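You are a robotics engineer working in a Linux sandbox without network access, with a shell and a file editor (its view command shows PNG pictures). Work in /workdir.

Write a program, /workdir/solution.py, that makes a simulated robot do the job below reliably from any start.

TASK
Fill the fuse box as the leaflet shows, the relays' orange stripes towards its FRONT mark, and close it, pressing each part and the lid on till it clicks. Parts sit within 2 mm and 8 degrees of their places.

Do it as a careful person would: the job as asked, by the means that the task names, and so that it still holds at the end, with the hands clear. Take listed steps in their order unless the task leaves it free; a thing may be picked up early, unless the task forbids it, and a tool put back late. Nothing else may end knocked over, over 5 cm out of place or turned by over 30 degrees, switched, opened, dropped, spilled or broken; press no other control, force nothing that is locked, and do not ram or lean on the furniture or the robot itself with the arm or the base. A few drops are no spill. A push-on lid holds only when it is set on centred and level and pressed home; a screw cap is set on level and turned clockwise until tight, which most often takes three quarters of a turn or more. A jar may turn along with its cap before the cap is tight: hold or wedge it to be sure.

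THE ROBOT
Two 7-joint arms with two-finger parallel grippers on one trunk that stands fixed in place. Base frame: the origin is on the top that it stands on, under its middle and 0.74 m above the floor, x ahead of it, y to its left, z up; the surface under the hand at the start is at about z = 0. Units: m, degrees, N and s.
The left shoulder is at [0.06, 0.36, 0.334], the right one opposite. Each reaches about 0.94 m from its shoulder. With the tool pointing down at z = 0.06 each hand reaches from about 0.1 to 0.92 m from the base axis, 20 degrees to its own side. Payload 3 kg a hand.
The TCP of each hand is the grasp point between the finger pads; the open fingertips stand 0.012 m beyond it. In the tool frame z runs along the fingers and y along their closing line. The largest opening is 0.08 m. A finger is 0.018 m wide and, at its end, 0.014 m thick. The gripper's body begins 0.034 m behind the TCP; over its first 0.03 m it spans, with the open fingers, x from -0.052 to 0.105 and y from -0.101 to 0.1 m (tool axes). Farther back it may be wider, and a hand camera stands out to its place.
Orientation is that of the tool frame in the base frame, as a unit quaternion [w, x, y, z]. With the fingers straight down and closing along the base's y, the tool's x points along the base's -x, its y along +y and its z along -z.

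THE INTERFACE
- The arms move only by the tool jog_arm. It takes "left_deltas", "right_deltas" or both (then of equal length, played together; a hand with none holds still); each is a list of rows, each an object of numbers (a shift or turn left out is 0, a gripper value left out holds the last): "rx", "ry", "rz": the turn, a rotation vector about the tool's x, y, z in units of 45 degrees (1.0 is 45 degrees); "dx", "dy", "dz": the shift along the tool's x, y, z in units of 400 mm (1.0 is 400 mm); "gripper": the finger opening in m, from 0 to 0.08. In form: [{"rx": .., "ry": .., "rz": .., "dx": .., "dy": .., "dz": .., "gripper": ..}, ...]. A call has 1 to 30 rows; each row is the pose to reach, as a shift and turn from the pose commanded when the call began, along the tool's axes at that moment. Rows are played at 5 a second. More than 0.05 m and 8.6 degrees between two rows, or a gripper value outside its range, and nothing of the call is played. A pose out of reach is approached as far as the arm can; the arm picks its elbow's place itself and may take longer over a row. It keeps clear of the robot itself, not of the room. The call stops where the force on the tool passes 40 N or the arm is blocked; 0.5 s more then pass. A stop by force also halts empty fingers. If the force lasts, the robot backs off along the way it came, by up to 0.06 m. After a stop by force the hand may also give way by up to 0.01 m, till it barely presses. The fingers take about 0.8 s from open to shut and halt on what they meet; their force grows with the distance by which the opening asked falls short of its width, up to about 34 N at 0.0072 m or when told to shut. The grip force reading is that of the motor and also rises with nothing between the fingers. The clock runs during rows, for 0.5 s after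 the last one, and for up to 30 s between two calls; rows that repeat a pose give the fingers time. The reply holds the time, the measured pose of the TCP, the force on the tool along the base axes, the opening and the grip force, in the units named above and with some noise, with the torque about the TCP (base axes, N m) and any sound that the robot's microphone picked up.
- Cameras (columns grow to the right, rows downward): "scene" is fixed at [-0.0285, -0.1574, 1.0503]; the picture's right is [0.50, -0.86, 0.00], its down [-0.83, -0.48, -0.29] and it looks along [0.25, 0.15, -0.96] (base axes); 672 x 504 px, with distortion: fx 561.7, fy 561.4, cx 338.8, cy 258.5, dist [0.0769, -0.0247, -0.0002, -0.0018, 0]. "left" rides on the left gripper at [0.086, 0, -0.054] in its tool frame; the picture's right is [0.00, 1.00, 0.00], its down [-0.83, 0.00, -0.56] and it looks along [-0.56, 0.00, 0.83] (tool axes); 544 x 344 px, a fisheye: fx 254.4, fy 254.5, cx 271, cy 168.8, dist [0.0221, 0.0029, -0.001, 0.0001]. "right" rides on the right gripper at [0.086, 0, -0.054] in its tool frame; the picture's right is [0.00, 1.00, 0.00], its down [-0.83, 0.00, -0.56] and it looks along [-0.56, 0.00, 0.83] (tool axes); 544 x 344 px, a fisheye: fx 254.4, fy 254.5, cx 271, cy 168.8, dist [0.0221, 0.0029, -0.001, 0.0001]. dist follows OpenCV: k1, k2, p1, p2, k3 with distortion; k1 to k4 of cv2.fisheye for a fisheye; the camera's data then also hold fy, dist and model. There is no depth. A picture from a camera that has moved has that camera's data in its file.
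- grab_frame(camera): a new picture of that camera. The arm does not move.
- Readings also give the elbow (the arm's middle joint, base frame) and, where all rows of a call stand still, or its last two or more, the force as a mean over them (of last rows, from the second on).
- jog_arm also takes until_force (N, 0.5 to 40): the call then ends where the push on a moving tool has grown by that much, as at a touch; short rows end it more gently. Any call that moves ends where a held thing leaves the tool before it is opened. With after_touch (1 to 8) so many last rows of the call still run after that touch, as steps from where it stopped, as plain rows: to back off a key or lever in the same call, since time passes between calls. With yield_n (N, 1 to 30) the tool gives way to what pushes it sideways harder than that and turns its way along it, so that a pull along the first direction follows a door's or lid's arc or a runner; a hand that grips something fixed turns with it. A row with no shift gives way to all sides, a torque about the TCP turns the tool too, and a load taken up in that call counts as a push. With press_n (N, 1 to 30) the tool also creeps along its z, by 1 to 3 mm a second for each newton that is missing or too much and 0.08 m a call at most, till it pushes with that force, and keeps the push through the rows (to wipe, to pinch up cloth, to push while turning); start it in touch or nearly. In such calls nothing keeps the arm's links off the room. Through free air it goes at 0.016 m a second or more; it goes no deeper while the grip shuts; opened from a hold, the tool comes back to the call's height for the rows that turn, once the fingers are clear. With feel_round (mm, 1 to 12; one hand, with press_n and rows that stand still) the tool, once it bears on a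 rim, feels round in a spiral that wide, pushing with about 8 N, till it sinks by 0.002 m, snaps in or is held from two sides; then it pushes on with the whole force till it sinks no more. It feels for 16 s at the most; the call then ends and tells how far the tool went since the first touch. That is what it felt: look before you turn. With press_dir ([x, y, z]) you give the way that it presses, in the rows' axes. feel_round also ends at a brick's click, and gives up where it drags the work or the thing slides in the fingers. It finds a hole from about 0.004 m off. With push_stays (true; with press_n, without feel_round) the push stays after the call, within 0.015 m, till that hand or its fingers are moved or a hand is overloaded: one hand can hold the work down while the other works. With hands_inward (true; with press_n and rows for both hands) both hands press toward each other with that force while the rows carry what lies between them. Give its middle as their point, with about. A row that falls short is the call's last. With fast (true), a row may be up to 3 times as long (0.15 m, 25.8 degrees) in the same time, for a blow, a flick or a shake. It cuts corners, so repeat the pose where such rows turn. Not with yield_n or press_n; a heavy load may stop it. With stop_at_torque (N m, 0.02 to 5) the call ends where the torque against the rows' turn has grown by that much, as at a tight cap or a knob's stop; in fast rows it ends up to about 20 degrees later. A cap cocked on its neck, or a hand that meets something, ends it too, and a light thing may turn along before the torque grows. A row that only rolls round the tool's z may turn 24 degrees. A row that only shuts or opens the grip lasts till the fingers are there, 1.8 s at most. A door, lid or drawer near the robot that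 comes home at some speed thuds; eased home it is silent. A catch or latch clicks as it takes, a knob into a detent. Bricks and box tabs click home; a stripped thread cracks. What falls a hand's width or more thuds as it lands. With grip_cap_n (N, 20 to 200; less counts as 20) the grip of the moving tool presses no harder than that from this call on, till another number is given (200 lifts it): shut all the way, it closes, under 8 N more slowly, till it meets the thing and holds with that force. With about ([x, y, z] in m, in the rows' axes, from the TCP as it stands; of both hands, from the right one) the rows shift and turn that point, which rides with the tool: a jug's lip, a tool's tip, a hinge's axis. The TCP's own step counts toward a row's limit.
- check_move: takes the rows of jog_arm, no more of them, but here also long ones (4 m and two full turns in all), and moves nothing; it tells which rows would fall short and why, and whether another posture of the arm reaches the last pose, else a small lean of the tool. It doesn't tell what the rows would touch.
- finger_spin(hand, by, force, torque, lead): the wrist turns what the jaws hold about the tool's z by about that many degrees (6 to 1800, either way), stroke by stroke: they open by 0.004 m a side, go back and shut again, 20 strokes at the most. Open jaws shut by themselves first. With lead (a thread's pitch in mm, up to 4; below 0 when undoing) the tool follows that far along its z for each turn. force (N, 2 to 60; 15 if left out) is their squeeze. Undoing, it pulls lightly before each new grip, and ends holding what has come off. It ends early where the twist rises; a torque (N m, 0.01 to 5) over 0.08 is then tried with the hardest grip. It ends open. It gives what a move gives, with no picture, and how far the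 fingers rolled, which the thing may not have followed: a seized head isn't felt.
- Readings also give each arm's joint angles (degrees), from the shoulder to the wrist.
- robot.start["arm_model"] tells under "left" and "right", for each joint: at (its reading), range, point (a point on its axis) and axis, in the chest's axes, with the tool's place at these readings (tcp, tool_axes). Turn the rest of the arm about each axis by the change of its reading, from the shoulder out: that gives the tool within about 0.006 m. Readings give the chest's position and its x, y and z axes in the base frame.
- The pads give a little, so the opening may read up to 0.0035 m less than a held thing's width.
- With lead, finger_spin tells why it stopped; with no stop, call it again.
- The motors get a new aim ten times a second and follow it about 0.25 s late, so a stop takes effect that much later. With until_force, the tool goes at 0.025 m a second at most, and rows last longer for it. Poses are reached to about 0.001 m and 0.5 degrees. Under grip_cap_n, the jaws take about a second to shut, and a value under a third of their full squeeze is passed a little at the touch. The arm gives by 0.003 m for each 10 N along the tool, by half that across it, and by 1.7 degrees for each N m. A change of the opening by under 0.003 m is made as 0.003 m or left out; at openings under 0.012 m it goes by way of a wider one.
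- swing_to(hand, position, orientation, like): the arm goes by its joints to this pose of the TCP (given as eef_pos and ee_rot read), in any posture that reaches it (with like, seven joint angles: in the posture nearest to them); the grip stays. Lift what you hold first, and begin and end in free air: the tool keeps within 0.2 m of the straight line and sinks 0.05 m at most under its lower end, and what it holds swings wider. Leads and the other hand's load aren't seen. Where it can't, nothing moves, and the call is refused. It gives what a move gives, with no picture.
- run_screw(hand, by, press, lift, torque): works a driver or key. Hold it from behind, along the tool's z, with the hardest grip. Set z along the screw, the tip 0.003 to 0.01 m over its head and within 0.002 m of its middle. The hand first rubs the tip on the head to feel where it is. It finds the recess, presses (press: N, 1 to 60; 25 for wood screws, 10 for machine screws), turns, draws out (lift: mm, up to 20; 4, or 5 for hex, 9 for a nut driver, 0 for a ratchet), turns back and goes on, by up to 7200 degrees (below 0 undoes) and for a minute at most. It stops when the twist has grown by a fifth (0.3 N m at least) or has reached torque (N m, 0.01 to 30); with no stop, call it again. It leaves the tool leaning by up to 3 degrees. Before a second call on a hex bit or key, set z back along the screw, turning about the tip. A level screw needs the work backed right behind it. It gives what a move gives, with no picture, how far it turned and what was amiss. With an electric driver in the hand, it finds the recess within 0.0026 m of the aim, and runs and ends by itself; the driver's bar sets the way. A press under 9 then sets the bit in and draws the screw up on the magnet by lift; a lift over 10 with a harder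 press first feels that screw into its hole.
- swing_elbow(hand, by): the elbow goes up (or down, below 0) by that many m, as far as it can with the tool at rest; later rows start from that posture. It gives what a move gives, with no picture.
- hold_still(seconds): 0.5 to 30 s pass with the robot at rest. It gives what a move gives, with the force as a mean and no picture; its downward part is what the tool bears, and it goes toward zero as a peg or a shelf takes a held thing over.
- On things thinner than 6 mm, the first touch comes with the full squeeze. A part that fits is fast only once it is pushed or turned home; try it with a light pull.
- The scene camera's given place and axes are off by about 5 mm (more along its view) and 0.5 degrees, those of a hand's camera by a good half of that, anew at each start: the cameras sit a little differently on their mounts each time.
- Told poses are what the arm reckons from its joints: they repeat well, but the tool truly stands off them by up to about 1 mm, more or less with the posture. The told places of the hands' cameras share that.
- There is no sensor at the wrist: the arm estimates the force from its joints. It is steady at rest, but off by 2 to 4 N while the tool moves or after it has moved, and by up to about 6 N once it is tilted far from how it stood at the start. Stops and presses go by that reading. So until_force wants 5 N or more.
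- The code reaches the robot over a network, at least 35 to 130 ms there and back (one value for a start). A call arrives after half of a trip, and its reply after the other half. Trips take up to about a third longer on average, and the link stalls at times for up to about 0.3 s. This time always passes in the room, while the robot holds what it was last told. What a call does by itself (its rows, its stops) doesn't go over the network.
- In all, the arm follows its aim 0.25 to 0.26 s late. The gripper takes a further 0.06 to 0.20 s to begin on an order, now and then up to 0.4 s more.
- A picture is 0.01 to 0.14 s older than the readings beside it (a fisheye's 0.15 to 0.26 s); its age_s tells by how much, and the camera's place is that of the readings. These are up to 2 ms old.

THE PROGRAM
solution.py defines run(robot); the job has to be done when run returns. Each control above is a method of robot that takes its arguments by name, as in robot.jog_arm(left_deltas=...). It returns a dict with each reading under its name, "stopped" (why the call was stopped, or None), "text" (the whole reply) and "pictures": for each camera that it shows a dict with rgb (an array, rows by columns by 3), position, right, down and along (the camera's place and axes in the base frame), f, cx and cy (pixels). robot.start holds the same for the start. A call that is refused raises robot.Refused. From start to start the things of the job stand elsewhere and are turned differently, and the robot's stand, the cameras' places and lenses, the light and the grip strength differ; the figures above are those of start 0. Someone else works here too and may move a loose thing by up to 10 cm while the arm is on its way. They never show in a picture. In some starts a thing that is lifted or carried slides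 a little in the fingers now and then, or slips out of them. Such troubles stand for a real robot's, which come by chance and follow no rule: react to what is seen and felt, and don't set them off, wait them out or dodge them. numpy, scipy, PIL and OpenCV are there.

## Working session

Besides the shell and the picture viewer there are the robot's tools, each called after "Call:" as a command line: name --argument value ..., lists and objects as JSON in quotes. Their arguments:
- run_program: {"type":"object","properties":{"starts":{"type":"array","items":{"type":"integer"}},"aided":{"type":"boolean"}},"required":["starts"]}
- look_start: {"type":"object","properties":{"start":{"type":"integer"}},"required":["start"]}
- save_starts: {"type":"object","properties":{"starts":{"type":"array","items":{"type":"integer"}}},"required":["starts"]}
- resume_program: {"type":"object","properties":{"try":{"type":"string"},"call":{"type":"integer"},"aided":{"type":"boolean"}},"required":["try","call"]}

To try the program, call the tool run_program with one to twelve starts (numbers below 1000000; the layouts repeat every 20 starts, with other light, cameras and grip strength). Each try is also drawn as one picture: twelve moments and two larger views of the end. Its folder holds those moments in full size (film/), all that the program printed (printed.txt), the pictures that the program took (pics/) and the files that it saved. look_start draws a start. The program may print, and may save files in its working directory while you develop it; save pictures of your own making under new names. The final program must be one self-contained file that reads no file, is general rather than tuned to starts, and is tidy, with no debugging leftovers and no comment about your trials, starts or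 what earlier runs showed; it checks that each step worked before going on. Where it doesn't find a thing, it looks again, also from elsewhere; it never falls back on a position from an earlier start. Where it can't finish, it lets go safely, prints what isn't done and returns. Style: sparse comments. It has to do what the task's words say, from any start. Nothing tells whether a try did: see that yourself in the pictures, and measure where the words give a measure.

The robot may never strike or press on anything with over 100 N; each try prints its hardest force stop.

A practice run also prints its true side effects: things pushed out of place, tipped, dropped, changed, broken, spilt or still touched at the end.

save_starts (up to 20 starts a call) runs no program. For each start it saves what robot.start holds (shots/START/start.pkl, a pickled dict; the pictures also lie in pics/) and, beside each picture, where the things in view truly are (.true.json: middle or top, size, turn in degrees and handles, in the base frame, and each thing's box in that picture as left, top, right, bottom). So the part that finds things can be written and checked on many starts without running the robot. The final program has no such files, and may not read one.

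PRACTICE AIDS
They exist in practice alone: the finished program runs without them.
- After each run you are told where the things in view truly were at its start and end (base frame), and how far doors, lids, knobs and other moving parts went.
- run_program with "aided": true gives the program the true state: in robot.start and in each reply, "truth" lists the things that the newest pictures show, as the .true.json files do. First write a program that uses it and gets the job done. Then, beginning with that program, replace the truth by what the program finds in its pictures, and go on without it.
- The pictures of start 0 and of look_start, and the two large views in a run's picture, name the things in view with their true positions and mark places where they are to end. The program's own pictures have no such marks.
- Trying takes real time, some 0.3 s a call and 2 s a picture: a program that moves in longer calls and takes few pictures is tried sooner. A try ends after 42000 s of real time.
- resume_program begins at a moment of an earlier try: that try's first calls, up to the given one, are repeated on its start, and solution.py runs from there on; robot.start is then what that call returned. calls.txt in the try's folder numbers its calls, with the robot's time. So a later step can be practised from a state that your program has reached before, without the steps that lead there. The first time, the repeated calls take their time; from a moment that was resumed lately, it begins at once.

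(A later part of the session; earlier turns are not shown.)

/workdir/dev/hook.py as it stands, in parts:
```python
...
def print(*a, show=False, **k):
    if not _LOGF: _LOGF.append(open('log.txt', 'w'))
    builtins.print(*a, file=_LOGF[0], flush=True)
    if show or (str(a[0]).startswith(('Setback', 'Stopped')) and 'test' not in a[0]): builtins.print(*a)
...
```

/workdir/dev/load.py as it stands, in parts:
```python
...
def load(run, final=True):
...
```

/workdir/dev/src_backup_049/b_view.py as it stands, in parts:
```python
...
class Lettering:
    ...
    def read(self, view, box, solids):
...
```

```bash
cd /workdir && grep -A24 "^insert black lid" runs/050_start498/log.txt | cut -c1-200;  for r in 045_start430 045_start436 049_start452 049_start458 049_start459 050_start481 050_start482; do grep -B2 "^RESULT black lid" runs/$r/log.txt | cut -c1-120 | tail -2; grep "^pressed" runs/$r/log.txt | tail -1; done; ls runs/050_start498 runs/050_start498/film; cat dev/hook.py | tail -60
```

```text
insert black lid right labels 20 [ 0.39 -0.09  0.22] [1.7  0.99 0.22] [-0.05  0.03  0.1 ]
slide 1.1
  877 1609s r jog2 p[305.7  88.   93.2] r[-0.1  0.  90.6] F[-1 -3 -1] w13.7 J[ 42  20  18 135 -13  27 -20]  
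  878 1611s r jog7 p[306.2  88.4  86. ] r[-0.1  0.  90.4] F[-2  0  7] w13.7 J[ 43  21  17 134 -14  26 -19]  
offer (0, 0) 1.2
  879 1612s r jog6 p[306.1  88.4  85.8] r[-0.1 -0.1 90.4] F[-2 -2 18] w13.7 J[ 43  21  17 135 -14  26 -19]  
pressed 1.0 False
  880 1615s r jog7 p[304.6  87.4 101.5] r[-0.1  0.  90.4] F[-2 -5 -1] w20.6 J[ 42  18  18 135 -12  28 -20]  ['heard: snap']
  881 1616s r jog2 p[304.6  87.4 101.5] r[-0.1  0.  90.4] F[-2 -5 -1] w0.0 J[ 42  18  18 135 -12  28 -20]  
  882 1617s r jog2 p[305.7  88.5  99.4] r[-0.1  0.  90.4] F[-2 -5 -1] w0.0 J[ 42  19  18 135 -13  28 -20]  
  883 1618s r jog2 p[305.7  88.5  99.4] r[-0.1  0.  90.4] F[-2 -5  0] w0.0 J[ 42  19  18 135 -12  28 -20]  
  884 1620s r jog5 p[305.9  88.5  97.1] r[-0.3  0.1 90.3] F[-3 -8  7] w0.0 J[ 42  19  18 135 -13  28 -20]  
  885 1621s r jog6 p[305.8  88.5  97.1] r[-0.3 -0.3 90.3] F[ -5 -10  27] w0.0 J[ 42  19  18 135 -13  27 -20]  
  886 1625s r jog15 p[305.9  89.   97.1] r[-0.1  0.  90.3] F[-3 -5  7] w0.0 J[ 42  19  18 135 -13  28 -20]  
  887 1627s r jog6 p[305.8  88.9  97.1] r[-0.3 -0.3 90.4] F[-5 -7 27] w0.0 J[ 42  19  18 135 -13  27 -20]  
  888 1630s r jog15 p[305.2  90.5  97.1] r[-0.1 -0.1 90.4] F[-3 -2  7] w0.0 J[ 42  19  18 134 -13  28 -20]  
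  889 1632s r jog6 p[305.3  90.1  97.1] r[-0.1 -0.4 90.4] F[-5 -4 27] w0.0 J[ 42  19  18 135 -13  27 -20]  
  890 1636s r jog15 p[305.4  90.1  97.1] r[-0.1 -0.1 90.4] F[-3 -4 20] w0.0 J[ 42  19  18 135 -13  28 -20]  
  891 1637s r jog6 p[305.4  90.1  97.1] r[-0.1 -0.4 90.4] F[-5 -4 29] w0.0 J[ 42  19  18 135 -13  27 -20]  
  892 1641s r jog15 p[304.7  90.6  97.1] r[-0.1 -0.1 90.5] F[-5  2  7] w0.0 J[ 42  19  18 134 -13  28 -20]  
  893 1644s r jog12 p[304.8  90.5  97.1] r[-0.1 -0.5 90.5] F[-4  1 26] w0.0 J[ 42  19  18 135 -14  27 -19]  
  894 1648s r jog15 p[305.3  90.4  97.1] r[-0.1 -0.1 90.4] F[-4  1 13] w0.0 J[ 42  19  18 135 -13  28 -20]  
  895 1650s r jog10 p[305.2  90.4  97.1] r[-0.1 -0.5 90.4] F[-3  0 30] w0.0 J[ 42  19  18 135 -14  27 -19]  
RESULT black lid right f1.5 t1.5* t1.5* t1.5* t1.5* t1.5* t1.5* e1.5 HOME
  896 1651s r jog2 p[305.6  88.1 108.5] r[-0.1  0.1 90.4] F[-3 -3 -1] w0.0 J[ 41  17  20 135 -12  29 -21]  
  786 1349s r jog6 p[306.7  89.7  96.5] r[-0.1 -0.5 90.2] F[-2 -7 30] w0.0 J[ 41  19  19 135 -14  27 -19]  
RESULT black lid right f0.5 t0.4* e0.4 HOME
pressed 0.2 True
  1885 1952s r jog10 p[304.2  41.8  97.7] r[ 0.1 -0.9 90.3] F[-4  1 32] w0.0 J[ 43  14  14 144  -9  23 -25]  
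RESULT black lid right f1.7 t1.6* t1.6* t1.5* t1.5* t1.6* t1.8* e1.8 HOME
pressed 0.5 False
  954 1854s l jog10 p[305.5 -12.7  97.1] r[  0.1  -0.4 -89.7] F[ 3  6 32] w0.0 J[ 72  11 -14 148   7  22 -38]  
RESULT black lid left f1.6 t1.5* t1.5* t1.4* t1.4* t1.6* t1.3* e1.3 HOME
pressed 0.6 False
  817 1446s r jog6 p[305.9  89.6  96.3] r[ 0.1 -0.5 89.8] F[-2 -3 29] w0.0 J[ 44  19  16 135 -12  27 -20]  
RESULT black lid right f0.6 t0.6* e0.6 HOME
pressed -0.1 True
  965 1772s l jog10 p[ 256.7 -109.9   97.3] r[ -0.1  -0.3 -90.4] F[ 1  6 29] w0.0 J[ 56  18  10 136  -7  27 -18]  
RESULT black lid left f1.6 t1.6* t1.6* t1.6* t1.6* t1.4* t1.4* e1.4 HOME
pressed 0.9 False
  982 1898s l jog6 p[256.6 -10.4  96.8] r[ -0.1  -0.5 -90.3] F[-1  3 28] w0.0 J[ 59   7   3 153  -1  19 -27]  
RESULT black lid left f0.5 t0.4* e0.4 HOME
pressed 0.3 True
  827 1481s r jog6 p[204.8  39.6  96.4] r[ 0.  -0.3 90.1] F[-3 -3 28] w0.0 J[ 37  10  30 151 -14  21 -10]  
RESULT black lid right f0.5 t0.4* e0.4 HOME
pressed -0.4 True
runs/050_start498:
calls.txt
film
film.png
log.pkl
log.txt
pics
printed.txt
solution.py

runs/050_start498/film:
00_0s.png
01_41s.png
02_91s.png
03_132s.png
04_219s.png
05_387s.png
06_563s.png
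07_859s.png
08_1005s.png
09_1176s.png
10_1448s.png
11_1689s.png
    LOG.setdefault('states', []).append(dict(tag=tag, call=NCALL[0], kit=_pk(job.kit), box=_pk(job.box), gains=[a.gains for a in job.arms], clicked=job.link.clicked, room=_pk(job.room[0].pose @ ROOM[0].pose.inv), start=START[0],
        parts=[(_pk(p.pose), p.home) for p in job.parts], arms=[(a.bias.copy(), _pk(a.mount), _pk(a.aim)) for a in job.arms],
        load=job.load and (job.arms.index(job.load[0]), job.parts.index(job.load[1]), _pk(job.load[2]))))
    LOG['looks'] = job.lettering.looks
    print('CHECK', len(LOG['states']) - 1, tag, 'call', NCALL[0])
    pickle.dump(LOG, open('log.pkl', 'wb'))
START = [None]
_init = Job.__init__
JOB = []
def init(self, robot):
    JOB.append(self)
    S = globals().get('STATE')
    if not S:
        START[0] = {k: v for k, v in robot.start.items() if k not in ('pictures', 'truth')}
        return _init(self, robot)
    class R: start = S['start']
    START[0] = S['start']; NCALL[0] = S['call']
    _init(self, R); self.link.robot = robot
    self.link.reading = robot.start if 'left_eef_pos' in robot.start else robot.hold_still(seconds=0.5)
    self.kit = Pose(*S['kit']); self.room = [s.placed(Pose(*S['room'])) for s in ROOM]
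    self.box = Pose(*S['box']); self.lettering.looks = S['looks'].astype(np.float32); self.link.clicked = S['clicked']
    for p, (P, h) in zip(self.parts, S['parts']): p.pose, p.home = P and Pose(*P), h
    for a, (b, m, aim) in zip(self.arms, S['arms']): a.bias, a.mount, a.aim = b, Pose(*m), Pose(*aim)
    for a, g in zip(self.arms, S.get('gains', (1, 1))): a.gains = g
    if S['load']: self.load = (self.arms[S['load'][0]], self.parts[S['load'][1]], Pose(*S['load'][2]))
    LOG['kit'] = S['kit']; LOG['first'] = 0
    for a in self.arms: a.home += (S['room'][0][0] + 315 - a.home.p[0]) * X
    self.register = lambda: None
    if S['tag'] != 'survey': self.survey = lambda: None
Job.__init__ = init
def _wrap(name):
    f = getattr(Job, name)
    def g(self, *a, **k):
        checkpoint(self, ' '.join([name] + [x.name for x in a if isinstance(x, Part)]))
        return f(self, *a, **k)
    setattr(Job, name, g)
for _n in ('survey', 'advance', 'hand_over', 'regrip', 'insert', 'search'): _wrap(_n)
_run = run
def run(robot):
    t = time.time(); c0 = time.process_time()
    try:
        _run(robot)
        j = JOB[0]
        if 'truth' in robot.start and j.lid.home:
            j.check_box(); T = TRUTH['last']; j.views_from([[j.upright(0, -70, 150, y) for y in (-90, -70, -110)]]); T = T + TRUTH['last']; bad = []; worst = np.zeros(3)
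            for p in j.parts:
                c = j.box @ p.place.p - p.kind.height / 2 * Z
                es = [e for e in T if e['name'] == p.name or (p.kind is LID and 'lid' in e['name'])]
                if not es: bad.append((p.name, 'unseen')); continue
                e = min(es, key=lambda e: norm(np.multiply(e['centre'], 1000) - c))
                d = np.multiply(e['centre'], 1000) - c
                yaw = (e['yaw'] + 90 + 180) % 360 - 180 if p.kind.keyed else (e['yaw'] + 180) % 180 - 90
                worst = np.maximum(worst, (np.abs(d).max(), e['tilt'], abs(yaw)))
                if np.abs(d[:2]).max() > 2.4 or abs(d[2]) > 1.1 or e['tilt'] > 3 or abs(yaw) > 4: bad.append((p.name, d.round(1), e['tilt'], yaw))
            print('VERDICT', bad or 'ok', worst, show=True)
            j.withdraw()
    except Exception:
        print(''.join(l for l in traceback.format_exc().splitlines(True) if '~~' not in l and '^^' not in l)[-420:], show=True)
    finally:
        pickle.dump(LOG, open('log.pkl', 'wb')); print('real %.0f cpu %.0f views %d' % (time.time() - t, time.process_time() - c0, len(LOG['views'])), show=True)
```

```bash
cd /workdir && python - <<'E'
import pickle,glob,os,re
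for d in sorted(glob.glob('runs/0[2-5]*')):
    if not os.path.exists(d+'/log.pkl') or not os.path.exists(d+'/log.txt'): continue
    T=open(d+'/log.txt').read()
    m=re.findall(r'RESULT black lid.*',T)
    if not m: continue
    L=pickle.load(open(d+'/log.pkl','rb'))
    es=[[ (e['centre'],e['tilt']) for e in (v['truth'] or []) if 'lid' in e['name']] for v in L['views'][-2:]]
    pr=re.findall(r'\npressed.*',T)
    print(d[5:],m[-1][17:90],pr and pr[-1].strip(),es,[len(v['truth'] or []) for v in L['views'][-2:]])
E
```

```text
020_start104 left 3 l1.4 b-0.8* t0.4* e0.4* [] [[], []] [16, 16]
024_start205 right f0.5 t0.5* e0.5 HOME pressed 0.5 True [[], []] [16, 16]
024_start209 right f8.2 e8.2 FAILED pressed 1.2 False [[], []] [16, 16]
025_start317 left f0.4 t0.4* e0.4 HOME pressed 0.5 True [[], []] [16, 16]
027_start335 left f0.6 t0.5* e0.5 HOME pressed 0.6 True [[], []] [16, 16]
030_start303 right f0.4 t0.4* e0.4 HOME pressed 0.7 True [[], []] [16, 16]
032_start329 left f1.4 t1.4* t1.4* t1.4* t1.4* t1.4* e1.4 HOME pressed -0.4 False [[], []] [16, 16]
032_start336 right f0.4 t0.4* e0.4 HOME pressed 0.4 True [[], []] [16, 16]
033_start327 right f0.4 t0.4* e0.4 HOME pressed 0.1 True [[], []] [16, 16]
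033_start358 right f1.6 t0.4* e0.4 HOME pressed 0.7 False [[], []] [16, 16]
034_start321 right f1.4 t0.3* e0.3 HOME pressed 1.0 False [[], []] [16, 16]
034_start331 left f0.7 t0.6* e0.6 HOME pressed -0.1 True [[], []] [16, 16]
034_start332 left f1.5 t0.3* e0.3 HOME pressed 1.2 False [[], []] [16, 16]
034_start390 right f0.6 t0.5* e0.5 HOME pressed -0.4 True [[], []] [16, 16]
039_start344 left f0.2 t0.2* e0.2 HOME pressed 0.7 True [[], []] [16, 16]
039_start346 left f1.4 t0.5* e0.5 HOME pressed 1.1 False [[], []] [16, 16]
039_start353 left f0.6 t0.5* e0.5 HOME pressed -0.2 True [[], []] [16, 16]
042_start359 left f0.1 t0.0* e0.0 HOME pressed -0.0 True [[], []] [16, 16]
042_start368 left f0.4 t0.3* e0.3 HOME pressed 0.6 True [[], []] [16, 16]
042_start380 right f0.4 t0.4* e0.4 HOME pressed -0.0 True [[], []] [16, 16]
042_start382 right f1.5 t0.4* e0.4 HOME pressed 0.9 False [[], []] [16, 16]
043_start367 right f0.2 t0.2* e0.2 HOME pressed 0.3 True [[], []] [16, 16]
043_start385 right f0.3 t0.3* e0.3 HOME pressed -0.4 True [[], []] [16, 16]
043_start402 left f0.6 t0.5* e0.5 HOME pressed -0.5 True [[], []] [16, 16]
044_start374 right f0.3 t0.2* e0.2 HOME pressed -0.2 True [[], []] [16, 16]
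045_start430 right f0.5 t0.4* e0.4 HOME pressed 0.2 True [[], []] [0, 0]
045_start436 right f1.7 t1.6* t1.6* t1.5* t1.5* t1.6* t1.8* e1.8 HOME pressed 0.5 False [[], []] [0, 0]
046_start444 right f0.5 t0.2* e0.2 HOME pressed -0.2 True [[], []] [16, 16]
046_start445 right f0.3 t0.2* e0.2 HOME pressed -0.4 True [[], []] [16, 16]
049_start452 left f1.6 t1.5* t1.5* t1.4* t1.4* t1.6* t1.3* e1.3 HOME pressed 0.6 False [[], []] [16, 16]
049_start458 right f0.6 t0.6* e0.6 HOME pressed -0.1 True [[], []] [16, 16]
049_start459 left f1.6 t1.6* t1.6* t1.6* t1.6* t1.4* t1.4* e1.4 HOME pressed 0.9 False [[], []] [16, 16]
050_start481 left f0.5 t0.4* e0.4 HOME pressed 0.3 True [[], []] [16, 16]
050_start482 right f0.5 t0.4* e0.4 HOME pressed -0.4 True [[], []] [16, 16]
050_start496 right f0.4 t0.4* e0.4 HOME pressed -0.4 True [[], []] [16, 16]
050_start498 right f1.5 t1.5* t1.5* t1.5* t1.5* t1.5* t1.5* e1.5 HOME pressed 1.0 False [[], []] [16, 16]
```

View /workdir/runs/050_start498/film.png

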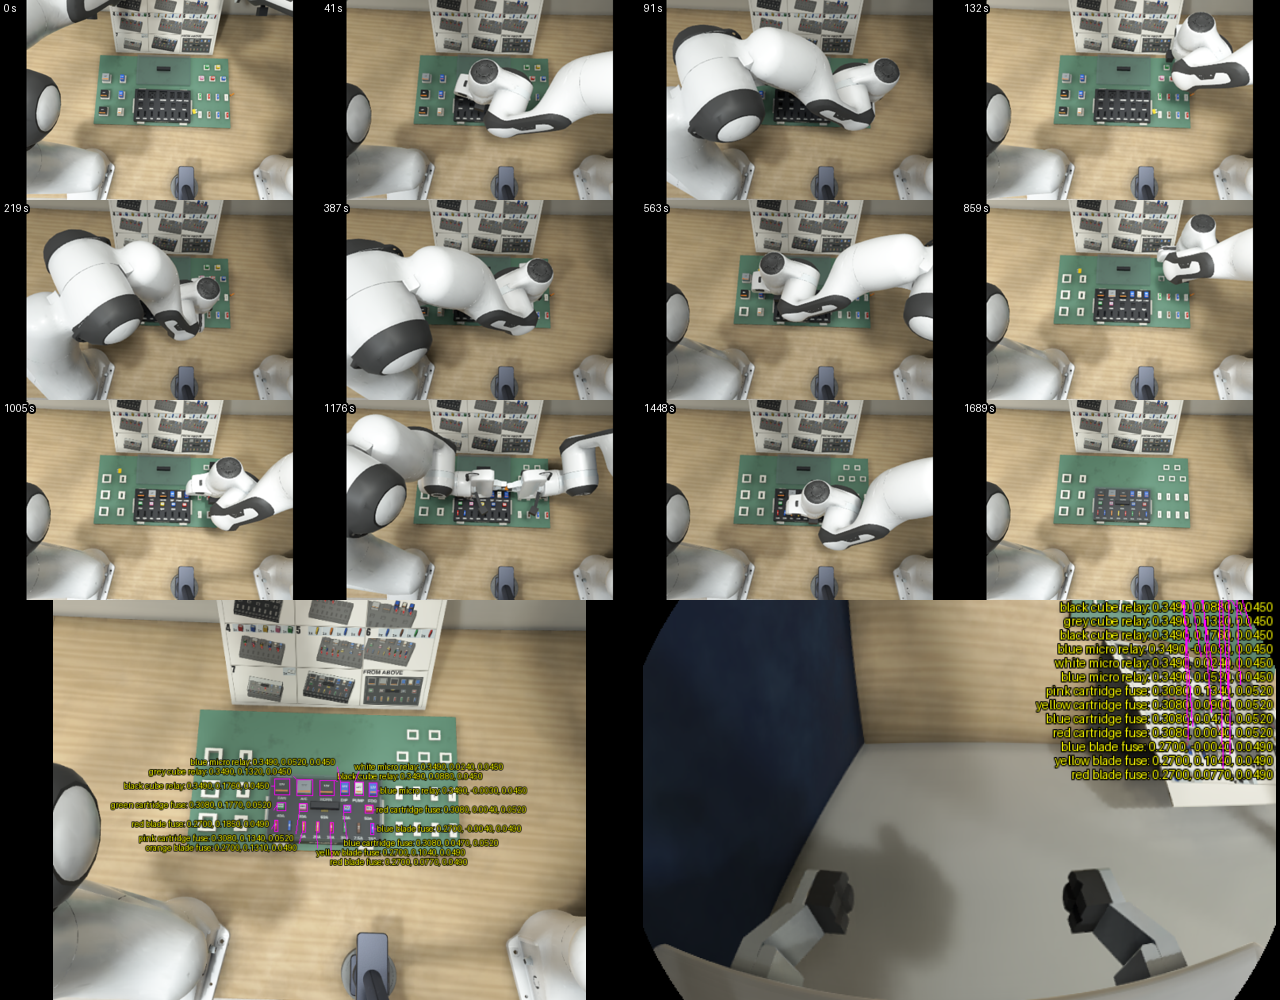

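```bash
cd /workdir && python - <<'E'
import glob,os,re
for d in sorted(glob.glob('runs/0[2-5]*')):
    if not os.path.exists(d+'/log.txt'): continue
    L=open(d+'/log.txt').read().split('\n')
    for i,l in enumerate(L):
        if l.startswith('pressed') and 'False' in l:
            k=next((j for j in range(i,len(L)) if L[j].startswith('RESULT')),None)
            if not k: continue
            s=[x for x in L[i+1:k] if 'snap' in x]
            if 'lid' in L[k] or (s and 'jog7' in s[0] and 'w0.0' not in s[0]):
                print(d[5:],L[k])
                for x in L[i-3:i+2]+s[:1]: print('    ',re.sub(r'J\[.*?\]','',x)[:130])
E
```

```text
024_start209 RESULT red blade fuse left f1.8 t0.3* e0.3 HOME
       1034 1801s l jog8 p[217.4 -23.9  70.3] r[   0.2    0.2 -179.8] F[-2  2  8] w3.7   
     offer (0, 0) 5.8
       1035 1803s l jog6 p[217.8 -23.8  67.9] r[   0.4   -0.2 -179.8] F[-1  0 15] w3.7   
     pressed 3.4 False
       1036 1805s l jog7 p[218.1 -25.   85.6] r[  -0.4   -0.  -179.8] F[-1 -3 -1] w12.8   ['heard: snap']
       1036 1805s l jog7 p[218.1 -25.   85.6] r[  -0.4   -0.  -179.8] F[-1 -3 -1] w12.8   ['heard: snap']
024_start209 RESULT black lid left f1.9 t1.9* t1.8* t1.8* e1.8 FAILED
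       1443 2493s l jog6 p[255.2  -9.4  87.1] r[ -0.    0.1 -90.3] F[-3  1  7] w13.6   
     offer (0, 0) 1.4
       1444 2494s l jog6 p[255.4  -9.5  86.9] r[  0.1  -0.  -90.2] F[-4  3 20] w13.6   
     pressed 1.2 False
       1445 2496s l jog7 p[254.8  -9.4 104.5] r[ -0.   -0.  -90.2] F[ 0 -2 -1] w20.6   ['heard: snap']
       1445 2496s l jog7 p[254.8  -9.4 104.5] r[ -0.   -0.  -90.2] F[ 0 -2 -1] w20.6   ['heard: snap']
032_start329 RESULT black lid left f1.4 t1.4* t1.4* t1.4* t1.4* t1.4* e1.4 HOME
       691 1188s l jog4 p[257.   -9.9  86.3] r[ -0.1  -0.  -90. ] F[-3  5  7] w13.5   
     offer (0, 0) -0.1
       692 1190s l jog6 p[256.9 -10.   86. ] r[ -0.1  -0.  -90. ] F[-2  5 19] w13.5   
     pressed -0.4 False
       693 1192s l jog7 p[257.1 -10.4 103.9] r[ -0.1  -0.  -90. ] F[ 1 -1  0] w20.7   ['heard: snap']
       693 1192s l jog7 p[257.1 -10.4 103.9] r[ -0.1  -0.  -90. ] F[ 1 -1  0] w20.7   ['heard: snap']
033_start358 RESULT black lid right f1.6 t0.4* e0.4 HOME
       1085 2020s r jog4 p[306.3  89.9  85.6] r[ 0.4 -0.5 90.2] F[-2  0  7] w13.6   
     offer (0, 0) 0.8
       1086 2021s r jog6 p[306.4  89.8  85.5] r[ 0.5 -0.6 90.1] F[-2  1 18] w13.6   
     pressed 0.7 False
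       1087 2024s r jog7 p[306.4  89.1 102.1] r[ 0.4 -0.5 90.2] F[0 0 0] w20.7   
       1091 2029s r jog6 p[306.4  89.4  96. ] r[ 0.3 -0.8 90.2] F[-4 -2 27] w0.0   ['heard: snap']
034_start321 RESULT black lid right f1.4 t0.3* e0.3 HOME
       960 1758s r jog7 p[255.7  -9.4  86.6] r[-0.1 -0.3 90. ] F[-1  0  7] w13.7   
     offer (0, 0) 1.2
       961 1760s r jog6 p[255.7  -9.4  86.4] r[ 0.  -0.3 90. ] F[-1 -1 20] w13.7   
     pressed 1.0 False
       962 1762s r jog7 p[256.3  -8.9 105.6] r[-0.1 -0.1 90. ] F[1 2 1] w20.7   
       966 1768s r jog6 p[255.7 -10.1  96.2] r[-0.1 -0.3 90. ] F[-1 -3 27] w0.0   ['heard: snap']
034_start332 RESULT black lid left f1.5 t0.3* e0.3 HOME
       967 1730s l jog4 p[304.6 -12.   87. ] r[ -0.5  -0.4 -90.3] F[-1  6  7] w13.6   
     offer (0, 0) 1.4
       968 1731s l jog6 p[304.6 -11.8  86.8] r[ -0.5  -0.4 -90.3] F[-1  6 18] w13.6   
     pressed 1.2 False
       969 1734s l jog7 p[304.7 -11.7 103.7] r[ -0.5  -0.4 -90.4] F[0 0 0] w20.6   
       973 1739s l jog6 p[305.  -11.9  96.2] r[ -0.4  -0.5 -90.4] F[-4  2 28] w0.0   ['heard: snap']
034_start390 RESULT grey cube relay right f1.1 t0.1* e0.1 HOME
       176 331s r jog14 p[348.4 131.9  76.6] r[ 0.4 -0.1 89.8] F[-1 -4  9] w27.2   
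     offer (0, 0) 10.0
       177 332s r jog6 p[348.4 131.9  76.5] r[ 0.4 -0.3 89.9] F[-3 -7 22] w27.2   
     pressed 9.9 False
       178 336s r jog15 p[348.  131.8  71. ] r[ 0.3  0.1 89.8] F[-4 -7 14] w27.2   
       180 340s r jog7 p[347.6 131.5  84.8] r[ 0.3 -0.3 89.8] F[ 1  1 -2] w34.2   ['heard: snap']
039_start346 RESULT black lid left f1.4 t0.5* e0.5 HOME
       678 1142s l jog5 p[306.4  -9.6  86.9] r[ -0.3  -0.3 -90. ] F[-2 -1  7] w13.5   
     offer (1.6, 0) 1.3
       679 1144s l jog6 p[306.4  -9.7  86.7] r[ -0.4  -0.4 -90. ] F[-1 -2 17] w13.5   
     pressed 1.1 False
       680 1147s l jog7 p[307.   -8.8 104.9] r[ -0.4  -0.3 -90. ] F[2 0 1] w20.5   
       684 1153s l jog6 p[306.9 -10.8  96.4] r[ -0.3  -0.4 -90. ] F[-1  2 28] w0.0   ['heard: snap']
042_start368 RESULT black cube relay right f1.0 t-0.2* e-0.2 HOME
       159 314s r jog14 p[299.3  76.5  73.8] r[   0.5   -0.4 -180. ] F[ 1 -4  6] w27.0   
     offer (0, 0) 6.2
       160 316s r jog6 p[299.5  76.7  69.3] r[   0.4   -0.  -180. ] F[ 0 -4 16] w27.0   
     pressed 1.7 False
       161 318s r jog7 p[299.7  76.8  86.2] r[   0.4   -0.  -179.9] F[-1 -1 -1] w34.2   ['heard: snap']
       161 318s r jog7 p[299.7  76.8  86.2] r[   0.4   -0.  -179.9] F[-1 -1 -1] w34.2   ['heard: snap']
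042_start382 RESULT black lid right f1.5 t0.4* e0.4 HOME
       1077 1992s r jog4 p[205.7  41.7  87.2] r[-0.1 -0.1 89.9] F[ 0 -1  6] w13.7   
     offer (0, 0) 1.1
       1078 1994s r jog6 p[205.7  41.8  87. ] r[-0.1 -0.1 89.9] F[-1 -2 18] w13.7   
     pressed 0.9 False
       1079 1996s r jog7 p[205.6  41.9 105. ] r[-0.1 -0.1 89.9] F[ 1  0 -1] w20.5   
       1083 2002s r jog6 p[205.8  40.7  96.4] r[-0.1 -0.4 89.8] F[ 0 -4 27] w0.0   ['heard: snap']
045_start436 RESULT black lid right f1.7 t1.6* t1.6* t1.5* t1.5* t1.6* t1.8* e1.8 HOME
       1869 1914s r jog8 p[304.6  40.7  88.4] r[ 0.3 -0.1 90.3] F[-2 -2  5] w13.4   
     offer (0, 0) 0.7
       1870 1916s r jog6 p[304.8  40.8  88.2] r[ 0.3 -0.3 90.2] F[-3 -2 19] w13.4   
     pressed 0.5 False
       1871 1918s r jog7 p[303.8  40.8 104.5] r[ 0.3 -0.3 90.2] F[-2  0 -1] w20.6   ['heard: snap']
       1871 1918s r jog7 p[303.8  40.8 104.5] r[ 0.3 -0.3 90.2] F[-2  0 -1] w20.6   ['heard: snap']
049_start452 RESULT black lid left f1.6 t1.5* t1.5* t1.4* t1.4* t1.6* t1.3* e1.3 HOME
       938 1816s l jog8 p[306.1  -9.3  88. ] r[  0.3   0.1 -89.6] F[ 1 -1  6] w13.4   
     offer (1.6, 0) 0.9
       939 1818s l jog6 p[306.2  -9.4  87.7] r[  0.3  -0.1 -89.8] F[ 0 -2 18] w13.4   
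     pressed 0.6 False
       940 1820s l jog7 p[306.4  -9.6 105.3] r[  0.3   0.  -89.7] F[ 1 -1 -2] w20.5   ['heard: snap']
       940 1820s l jog7 p[306.4  -9.6 105.3] r[  0.3   0.  -89.7] F[ 1 -1 -2] w20.5   ['heard: snap']
049_start459 RESULT black lid left f1.6 t1.6* t1.6* t1.6* t1.6* t1.4* t1.4* e1.4 HOME
       949 1734s l jog4 p[ 255.3 -110.9   86.4] r[ -0.3   0.1 -90.4] F[-1  2  7] w13.6   
     offer (0, 0) 1.1
       950 1735s l jog6 p[ 255.4 -110.9   86.2] r[ -0.3  -0.  -90.4] F[-3  3 19] w13.6   
     pressed 0.9 False
       951 1738s l jog7 p[ 255.6 -110.9  103.3] r[ -0.3  -0.  -90.4] F[ 2  1 -1] w20.6   ['heard: snap']
       951 1738s l jog7 p[ 255.6 -110.9  103.3] r[ -0.3  -0.  -90.4] F[ 2  1 -1] w20.6   ['heard: snap']
050_start498 RESULT black lid right f1.5 t1.5* t1.5* t1.5* t1.5* t1.5* t1.5* e1.5 HOME
       878 1611s r jog7 p[306.2  88.4  86. ] r[-0.1  0.  90.4] F[-2  0  7] w13.7   
     offer (0, 0) 1.2
       879 1612s r jog6 p[306.1  88.4  85.8] r[-0.1 -0.1 90.4] F[-2 -2 18] w13.7   
     pressed 1.0 False
       880 1615s r jog7 p[304.6  87.4 101.5] r[-0.1  0.  90.4] F[-2 -5 -1] w20.6   ['heard: snap']
       880 1615s r jog7 p[304.6  87.4 101.5] r[-0.1  0.  90.4] F[-2 -5 -1] w20.6   ['heard: snap']
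```

```bash
cd /workdir && cat src/h_job.py
```

```text
# ---------------------------------------------------------------- handling the parts

# Where a part is offered to its socket, along and across the pads.
OFFERS = ((0, 0), (1.6, 0), (-1.6, 0), (0, 1.2), (0, -1.2), (3.2, 0), (-3.2, 0))
# Tries at pressing a part home: the radius and force of a wiggle that frees it, then the push.
PRESSES = ((0, 0, 28), (2, 7, 28), (3.5, 7, 28), (2, 20, 28), (5, 7, 35), (3.5, 14, 37))


def squared(kind, held, width):
    """A part's pose in the tool's frame once the pads have centred and aligned it."""
    across = held.R[:, np.abs(held.R[1]).argmax()]
    R = Rotation.align_vectors([Y * np.sign(across[1])], [across])[0].as_matrix() @ held.R
    middle = -Z * (kind.height if width == kind.height else kind.size[2]) / 2
    return Pose((held @ middle) * (1, 0, 1) - R @ middle, R)


class Job(Stock):
    def __init__(self, robot):
        super().__init__(robot)
        self.load = None

    def hold(self, arm, part, pose, width):
        self.load, part.pose = (arm, part, squared(part.kind, arm.pose.inv @ pose, width)), None
        print("held", self.load[2].p, turn_of(self.load[2].R @ DOWN))  #dbg

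    def sight_in(self, arm, part, tool, opening):
        """Come to stand over a grasp, looking at the part from the side and from above."""
        over = standing_off(tool)
        aside = [over @ Pose(shift * X) for shift in (-55, -35, 25)]
        self.travel(arm, next(compress(aside, self.strain(arm, aside, opening) < 3), over), grip=opening)
        sights = self.sights([arm.look()], part)
        if part.quality(self.where(part), sights) < -0.5:
            raise Setback(f"the {part.name} is not where it was seen")
        arm.move(over)
        arm.move(tool @ Pose(-Z * 32), 10)
        return sights + self.sights([arm.look()], part)

    def approach(self, part, plan):
        """Measure the part from over it; gives its pose and the tool's."""
        arm, pose, opening = plan.arm, self.where(part), plan.grasp.opening(plan.gap) * bool(plan.gap)
        self.take_turn(arm)
        sights = self.sight_in(arm, part, pose @ plan.grasp.tool, opening)
        print("first %.2f" % part.quality(pose, sights[:1]))  #dbg
        fine = self.measure(part, pose, sights, flat=np.abs(pose.R[2]).max() > 1 - 1e-7)
        pose = turned_to(part.kind, fine, turn(Z, turn_of(fine.R @ pose.R.T)[2]) @ pose.R)
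        tool, pose = pose @ plan.grasp.tool, part.right_end_up(pose, sights)
        if stands(pose):
            pose = part.right_way_round(pose, sights)
        part.pose = self.kit.inv @ pose
        return pose, tool

    def close_on(self, arm, part, tool, width):
        for shift in (0, 1.6, -1.6):
            arm.move(tool @ Pose((shift, 0, -16)), 8)
            arm.aim, goal = arm.pose, tool @ Pose(shift * X)
            if not arm.touch(goal, 6) or arm.pose.gap(goal)[0] < (4.5 if part is self.lid else 2):
                return self.squeeze(arm, part, width)
        arm.move(tool @ Pose(-Z * 30))
        raise Setback(f"the fingers met something beside the {part.name}")

    def squeeze(self, arm, part, width):
        arm.grip(0)
        if not -3.6 < arm.opening - width < 1.2:
            arm.grip(width + 8)
            raise Setback(f"the fingers did not close on the {part.name}")

    def pick(self, part, plan):
        """Take the part up; tells whether it had to be worked loose."""
        pose, tool = self.approach(part, plan)
        if pose.R[:, 2] @ (tool @ plan.grasp.tool.inv).R[:, 2] < 0:
            raise Rethink(f"the {part.name} lies the other way round")
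        self.close_on(plan.arm, part, tool, plan.grasp.width)
        self.hold(plan.arm, part, pose, plan.grasp.width)
        tool = plan.arm.aim
        stuck = plan.arm.touch(tool + 12 * Z, 8)
        if stuck:
            self.work_loose(tool, plan.grasp.width)
        return stuck

    def work_loose(self, tool, width):
        """Twist the held part to and fro under a pull too light to raise the board, taking it anew in between."""
        arm, part, held = self.load
        twists = [Pose(tool.p, turn(Z, angle) @ tool.R) for angle in (0,) * 4 + (7, 14, 7, 0, -7, -14, -7, 0) * 3]
        for _ in range(8):
            arm.press(twists, -8)
            print("twist %.1f" % arm.over(tool), arm.force)  #dbg
            if arm.over(tool) > 12:
                arm.aim = Pose(arm.pose.p, tool.R)
                return
            arm.play([Pose(arm.pose.p, tool.R)] * 3, [None] + [width + 8] * 2)
            self.load, part.pose = None, self.kit.inv @ tool @ held
            arm.move(tool, 3)
            self.squeeze(arm, part, width)
            self.hold(arm, part, tool @ held, width)
        self.let_go(tool @ held)
        raise Setback(f"the {part.name} is stuck")

    def carry(self, pose):
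        """Bring the held part to a pose."""
        arm, part, held = self.load
        self.travel(arm, pose @ held.inv, part.solids(held))
        if arm.opening < 2:
            raise Slipped(f"the {part.name} slipped out of the fingers")

    def let_go(self, pose, rises=(4, 11, 18, 18)):
        arm, part, _ = self.load
        eased, opening = Pose(arm.pose.p, arm.aim.R), max(arm.opening + 7, 13)
        arm.play([eased + rise * Z for rise in (0, 0, 0, *rises)], [None] * 2 + [opening] * (1 + len(rises)))
        self.load, part.pose = None, self.kit.inv @ pose

    def lower(self, pose):
        arm, _, held = self.load
        self.carry(pose + 12 * Z)
        arm.touch(pose @ held.inv + -9 * Z)

    def set_down(self, pose):
        self.lower(pose)
        self.let_go(pose)

    def parking(self, attitude, tools):
        """A free place on the board for the held part where its hand easily takes these poses on it."""
        arm, part, _ = self.load
        if part is self.lid:
            rests = [self.kit @ LID_REST @ Pose(R=turn(Z, yaw)) for yaw in (0, 180)]
            return min(rests, key=lambda rest: (rest @ tools[0]).gap(arm.pose)[1])
        poses, costs = zip(*self.free_poses(part, attitude, self.obstacles()))
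        poses = [self.kit @ pose for pose in poses]
        costs += sum(self.strain(arm, [pose @ tool + 10 * Z for pose in poses], 40) for tool in tools)
        if np.isinf(costs).all():
            raise Setback(f"no place to put the {part.name} down")
        return poses[np.argmin(costs + np.array([(pose @ tools[0]).gap(arm.pose)[1] / 600 for pose in poses]))]

    def regrip(self):
        """Stand the held part on the board and take it anew, upright and at a known depth."""
        arm, part, held = self.load
        grasp = self.fitting_grasp(part, arm, held.inv)[1]
        pose = self.parking(Pose(), [held.inv, grasp.tool])
        self.lower(pose)
        print("regrip touch %.1f" % arm.over(pose @ held.inv))  #dbg
        pose += (arm.pose @ held.p - pose.p) * (1, 1, 0)
        self.let_go(pose, rises=[0])
        arm.move(pose @ grasp.tool, 3)
        self.squeeze(arm, part, grasp.width)
        self.hold(arm, part, pose, grasp.width)
        with suppress(Setback):
            sights = self.sights([arm.look()], part)
            pose = part.right_end_up(self.measure(part, pose, sights, flat=True), sights)
            self.hold(arm, part, part.right_way_round(pose, sights), grasp.width)
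        arm.move(arm.aim + 18 * Z, 6)

    def drag(self, part, plan):
        arm, motion = plan.arm, self.kit @ plan.goal @ self.where(part).inv
        pose, tool = self.approach(part, plan)
        arm.move(tool + 16 * Z, 8)
        arm.touch(tool + -3 * Z)
        if arm.over(tool) < 2.5 and arm.rest_on(tool) < 2.5:
            arm.touch(motion @ arm.aim, 7)
        moved = (arm.pose + -arm.over(tool) * Z) @ tool.inv @ pose
        part.pose = self.kit.inv @ Pose(moved.p, turn(Z, turn_of(moved.R @ pose.R.T)[2]) @ pose.R)
        arm.move(arm.aim + 20 * Z)
        self.check_box()
        self.search(part)

    def hand_over(self, plan):
        giver, part, held = self.load
        taker, opening = self.other(giver), plan.taking.opening(4)
        tool = plan.meeting @ plan.grasp.tool
        self.travel(giver, tool @ Pose(-100 * Z), part.solids(held))
        self.travel(taker, plan.meeting @ plan.taking.tool @ Pose(-RUN_UP * Z), grip=opening)
        giver.move(tool)
        pose, views = giver.pose @ held, []
        for offset in (GLANCE, -32 * Z):
            taker.move(pose @ plan.taking.tool @ Pose(offset))
            views.append(taker.look())
        hand = [solid.placed(giver.pose, "grey") for solid in fingers(giver.opening) + PALM]
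        sights = self.sights(views, part, hand)
        with suppress(Setback):
            fine = self.measure(part, pose, sights, least=0)
            pose = fine if pose.gap(fine)[1] > 4 else turned_to(part.kind, fine, pose.R)
        if (seen := part.right_end_up(pose, sights)) is not pose:
            self.hold(giver, part, seen, plan.grasp.width)
            raise Setback(f"the {part.name} is held by the wrong end")
        self.close_on(taker, part, pose @ plan.taking.tool, plan.taking.width)
        self.hold(taker, part, part.right_way_round(pose, sights), plan.taking.width)
        giver.grip(plan.grasp.opening(3))
        giver.move(giver.aim @ Pose(-15 * Z), 8)
        giver.move(giver.aim @ Pose(-110 * Z))
        self.take_turn(taker)

    def line_up(self):
        """Bring the held part over its socket and find the box anew from there; gives the part's goal."""
        arm, part, held = self.load
        strain, place = self.socket_option(part, arm, Grasp(held.inv + 2 * Z, arm.opening + 1))
        if strain > 4:
            raise Setback(f"the {part.name} does not go in the way it is held")
        for rise in (8, 55):
            self.carry(self.box @ place + (part.depth + rise) * Z)
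            view = arm.look()
            hiding = self.obstacles() + part.solids(view.tool @ held)[:1 if part.kind is LID else None]
            box, count = self.lettering.fit(view, self.box, hiding)
            print("insert", part.name, arm.side, "labels", count, box.p - self.box.p, box.p - self.kit.p, turn_of(box.R @ self.kit.R.T))  #dbg
            if count >= 4:
                self.box = levelled(box)
                self.follow_slide(view)
                return self.box @ place
        raise Setback("the box is not where it was")

    def follow_slide(self, view):
        """Allow for how far the held part is seen to have slid down between the pads."""
        arm, part, held = self.load
        pose, sights, drops = view.tool @ held, self.sights([view], part), np.arange(-2, 6, 0.25)[:, None] * Z
        rough = drops[part.rate(pose.p - drops, np.tile(pose.R, (len(drops), 1, 1)), sights).argmax()]
        slide = (pose.p - part.snap(pose + -rough, sights, (0.02, 0.02, 1, 0.02, 0.02, 0.02)).p)[2]
        print("slide %.1f" % slide)  #dbg
        self.load = arm, part, held + -max(slide - 0.5, 0) * view.tool.R[2]

    def offer(self, goal):
        """Lower the held part with a light push, also a little aside; gives the tool's goal where it goes in."""
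        arm, part, held = self.load
        home, heights = goal @ held.inv, []
        across = home.R[:, 1] * (1, 1, 0)
        for along_pads, across_pads in OFFERS:
            spot = home + along_pads * np.cross(Z, across) + across_pads * across
            arm.move(spot + (part.depth + 3 + 3 * bool(heights)) * Z)
            heights.append(arm.rest_on(spot))
            print("offer", (along_pads, across_pads), "%.1f" % heights[-1])  #dbg
            if heights[-1] < max(part.kind.entry + 0.4, heights[0] - 1.8):
                return spot
        arm.move(home + (part.depth + 8) * Z)

    def insert(self):
        """Set the held part into its socket, let go of it, and press it home."""
        arm, part, _ = self.load
        home = self.offer(goal := self.line_up())
        if not home and part.kind is not LID:
            self.regrip()
            home = self.offer(goal := self.line_up())
        if not home:
            raise Setback(f"the {part.name} does not find its socket")
        stuck = max(arm.over(home) - 1, 2)
        arm.press([home] * 6, 20)
        print("pressed %.1f" % arm.over(home), self.link.clicked)  #dbg
        if arm.over(home) > stuck:
            arm.wiggle(home, 14, 1.6)
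            arm.press([home] * 4, 21)
        self.let_go(goal + max(arm.over(home), 0) * Z)
        self.press_home(arm, part, goal, arm.aim.R)

    def press_home(self, arm, part, goal, R, inspected=False):
        """Press on the part with the closed fingertips till it clicks; an inspected one may have clicked unheard."""
        top = fingertips_on(goal.p, R)
        log = []  #dbg
        arm.grip(0)
        arm.move(top + arm.over(top) * Z)
        if arm.rest_on(top) < part.kind.entry + 0.3 or self.link.clicked:
            log.append("f%.1f" % arm.over(top))  #dbg
            for radius, light, force in PRESSES:
                if radius:
                    arm.wiggle(top, light, radius)
                arm.push(top, force)
                log.append("t%.1f%s" % (arm.over(top), "*" * self.link.clicked))  #dbg
                if self.link.clicked and arm.over(top) < 0.8:
                    break
        part.pose = self.kit.inv @ goal + arm.over(top) * Z
        part.home, self.link.clicked = self.link.clicked or (inspected and abs(arm.over(top)) < 0.6), False
        print("RESULT", part.name, arm.side, *log, "e%.1f" % arm.over(top), "HOME" if part.home else "FAILED")  #dbg
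        arm.move(top + (arm.over(top) + 14) * Z)
        if not part.home:
            raise Setback(f"the {part.name} did not click home")

    def press_again(self, part):
        """Where the part already stands in its socket, press it home; tells whether it did stand there."""
        for goal in [self.box @ place for place in part.places]:
            off = self.where(part).p - goal.p
            if norm(off[:2]) < 2 and off[2] < part.kind.entry - 0.5 and goal.gap(self.where(part))[1] < 7:
                tops = [fingertips_on(goal.p + 18 * Z, goal.R @ grasp.tool.R)
                        for lean in LEANS for grasp in top_grasps(part.kind, part.kind.bite, lean)]
                strain = np.array([self.strain(arm, tops, 0) for arm in self.arms]) + np.linspace(0, 1, len(tops))
                arm, top = self.arms[strain.min(1).argmin()], tops[strain.min(0).argmin()]
                self.take_turn(arm)
                self.travel(arm, top, grip=0)
                self.press_home(arm, part, goal, top.R, inspected=True)
        return part.home

    def plan_moving(self, part, now, later):
        """A way to bring the part to where it is easier to take, or None."""
        aside = self.plan_aside(part, now, later)
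        if aside and aside.cost < AWKWARD:
            return aside
        return self.plan_drag(part, now) or aside or self.plan_drag(part, now, (45, -45, 20, -20))

    def advance(self, part, plan):
        print("PLAN", part.name, plan.action, plan.arm.side, "%.1f" % plan.cost)  #dbg
        if plan.action == "drag":
            return self.drag(part, plan)
        part.failed.append(plan.grasp)
        loosened = self.pick(part, plan)
        part.failed.pop()
        if plan.action == "aside":
            return self.set_down(self.kit @ plan.goal)
        if plan.action == "pass":
            self.hand_over(plan)
        if plan.action == "pass" or loosened:
            self.regrip()
        self.insert()

    def come_clear(self):
        """Draw back after a setback and put down what is held."""
        for arm in self.arms:
            arm.aim = arm.pose
            if arm.pose.gap(arm.home)[0] > 10:
                with suppress(Setback):
                    arm.move(arm.aim @ Pose(-30 * Z), 8)
        if self.load:
            arm, _, held = self.load
            self.take_turn(arm)
            self.set_down(self.parking(Pose(R=DOWN) @ held, [held.inv]))

    def persist(self, part, step):
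        """Repeat a step for a part until it reports success, recovering from setbacks."""
        trouble = None if part.pose else "unseen"
        for _ in range(15):
            try:
                if trouble:
                    self.come_clear()
                    self.check_box()
                    self.search(part)
                    trouble = None
                if step(part):
                    return
            except Rethink:
                part.failed.clear()
            except Setback as setback:
                trouble = setback
                print(f"Setback: {setback}.")
                if self.load and (isinstance(setback, Slipped) or self.load[0].opening < 2):
                    (arm, _, held), self.load = self.load, None
                    part.pose = self.kit.inv @ laid_flat(part.kind, arm.pose @ held, self.floors(part))
        raise Setback(f"the {part.name} could not be fitted ({trouble})")

    def prepare(self):
        """Calibrate, starting over after a setback, and take stock."""
        for tries_left in (2, 1, 0):
            try:
                self.register()
                return self.survey()
            except Setback:
                if not tries_left:
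                    raise
                self.come_clear()
                self.withdraw()

    def make_room(self, part):
        """Move a lying part that would be hard to take once the box fills up; tells whether that is settled."""
        filled, now = [FILLED_BOX.placed(self.box)], self.obstacles(but=part)
        later = self.obstacles(but=part, gone=self.parts[:self.parts.index(part)]) + filled
        if stands(part.pose) or self.plan_fitting(part, part.pose, later):
            return True
        aside = self.plan_aside(part, later, later)
        plan = None if aside and aside.cost < AWKWARD else self.plan_moving(part, now, now + filled)
        if plan:
            self.advance(part, plan)
        return not plan

    def fit(self, part):
        if not part.home and not self.press_again(part):
            solids = self.obstacles(but=part)
            plan = self.plan_fitting(part, part.pose, solids) or self.plan_moving(part, solids, solids)
            if not plan:
                raise Setback(f"no way to take the {part.name}")
            self.advance(part, plan)
        return part.home

    def withdraw(self):
        """Leave what is still held on the nearest support below, and take both hands clear."""
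        if self.load:
            arm, _, held = self.load
            arm.aim = arm.pose
            arm.touch(arm.aim + -arm.aim.p[2] * Z)
            self.let_go(arm.pose @ held)
        for arm in sorted(self.arms, key=lambda arm: arm.pose.p[2]):
            self.travel(arm, arm.home)


def run(robot):
    job = Job(robot)
    try:
        job.prepare()
        for step, part in product((job.make_room, job.fit), job.parts):
            job.persist(part, step)
    except Setback as setback:
        print(f"Stopped: {setback}. Not fitted:", ", ".join(part.name for part in job.parts if not part.home))
        with suppress(Setback):
            job.come_clear()
    with suppress(Setback):
        job.withdraw()
```

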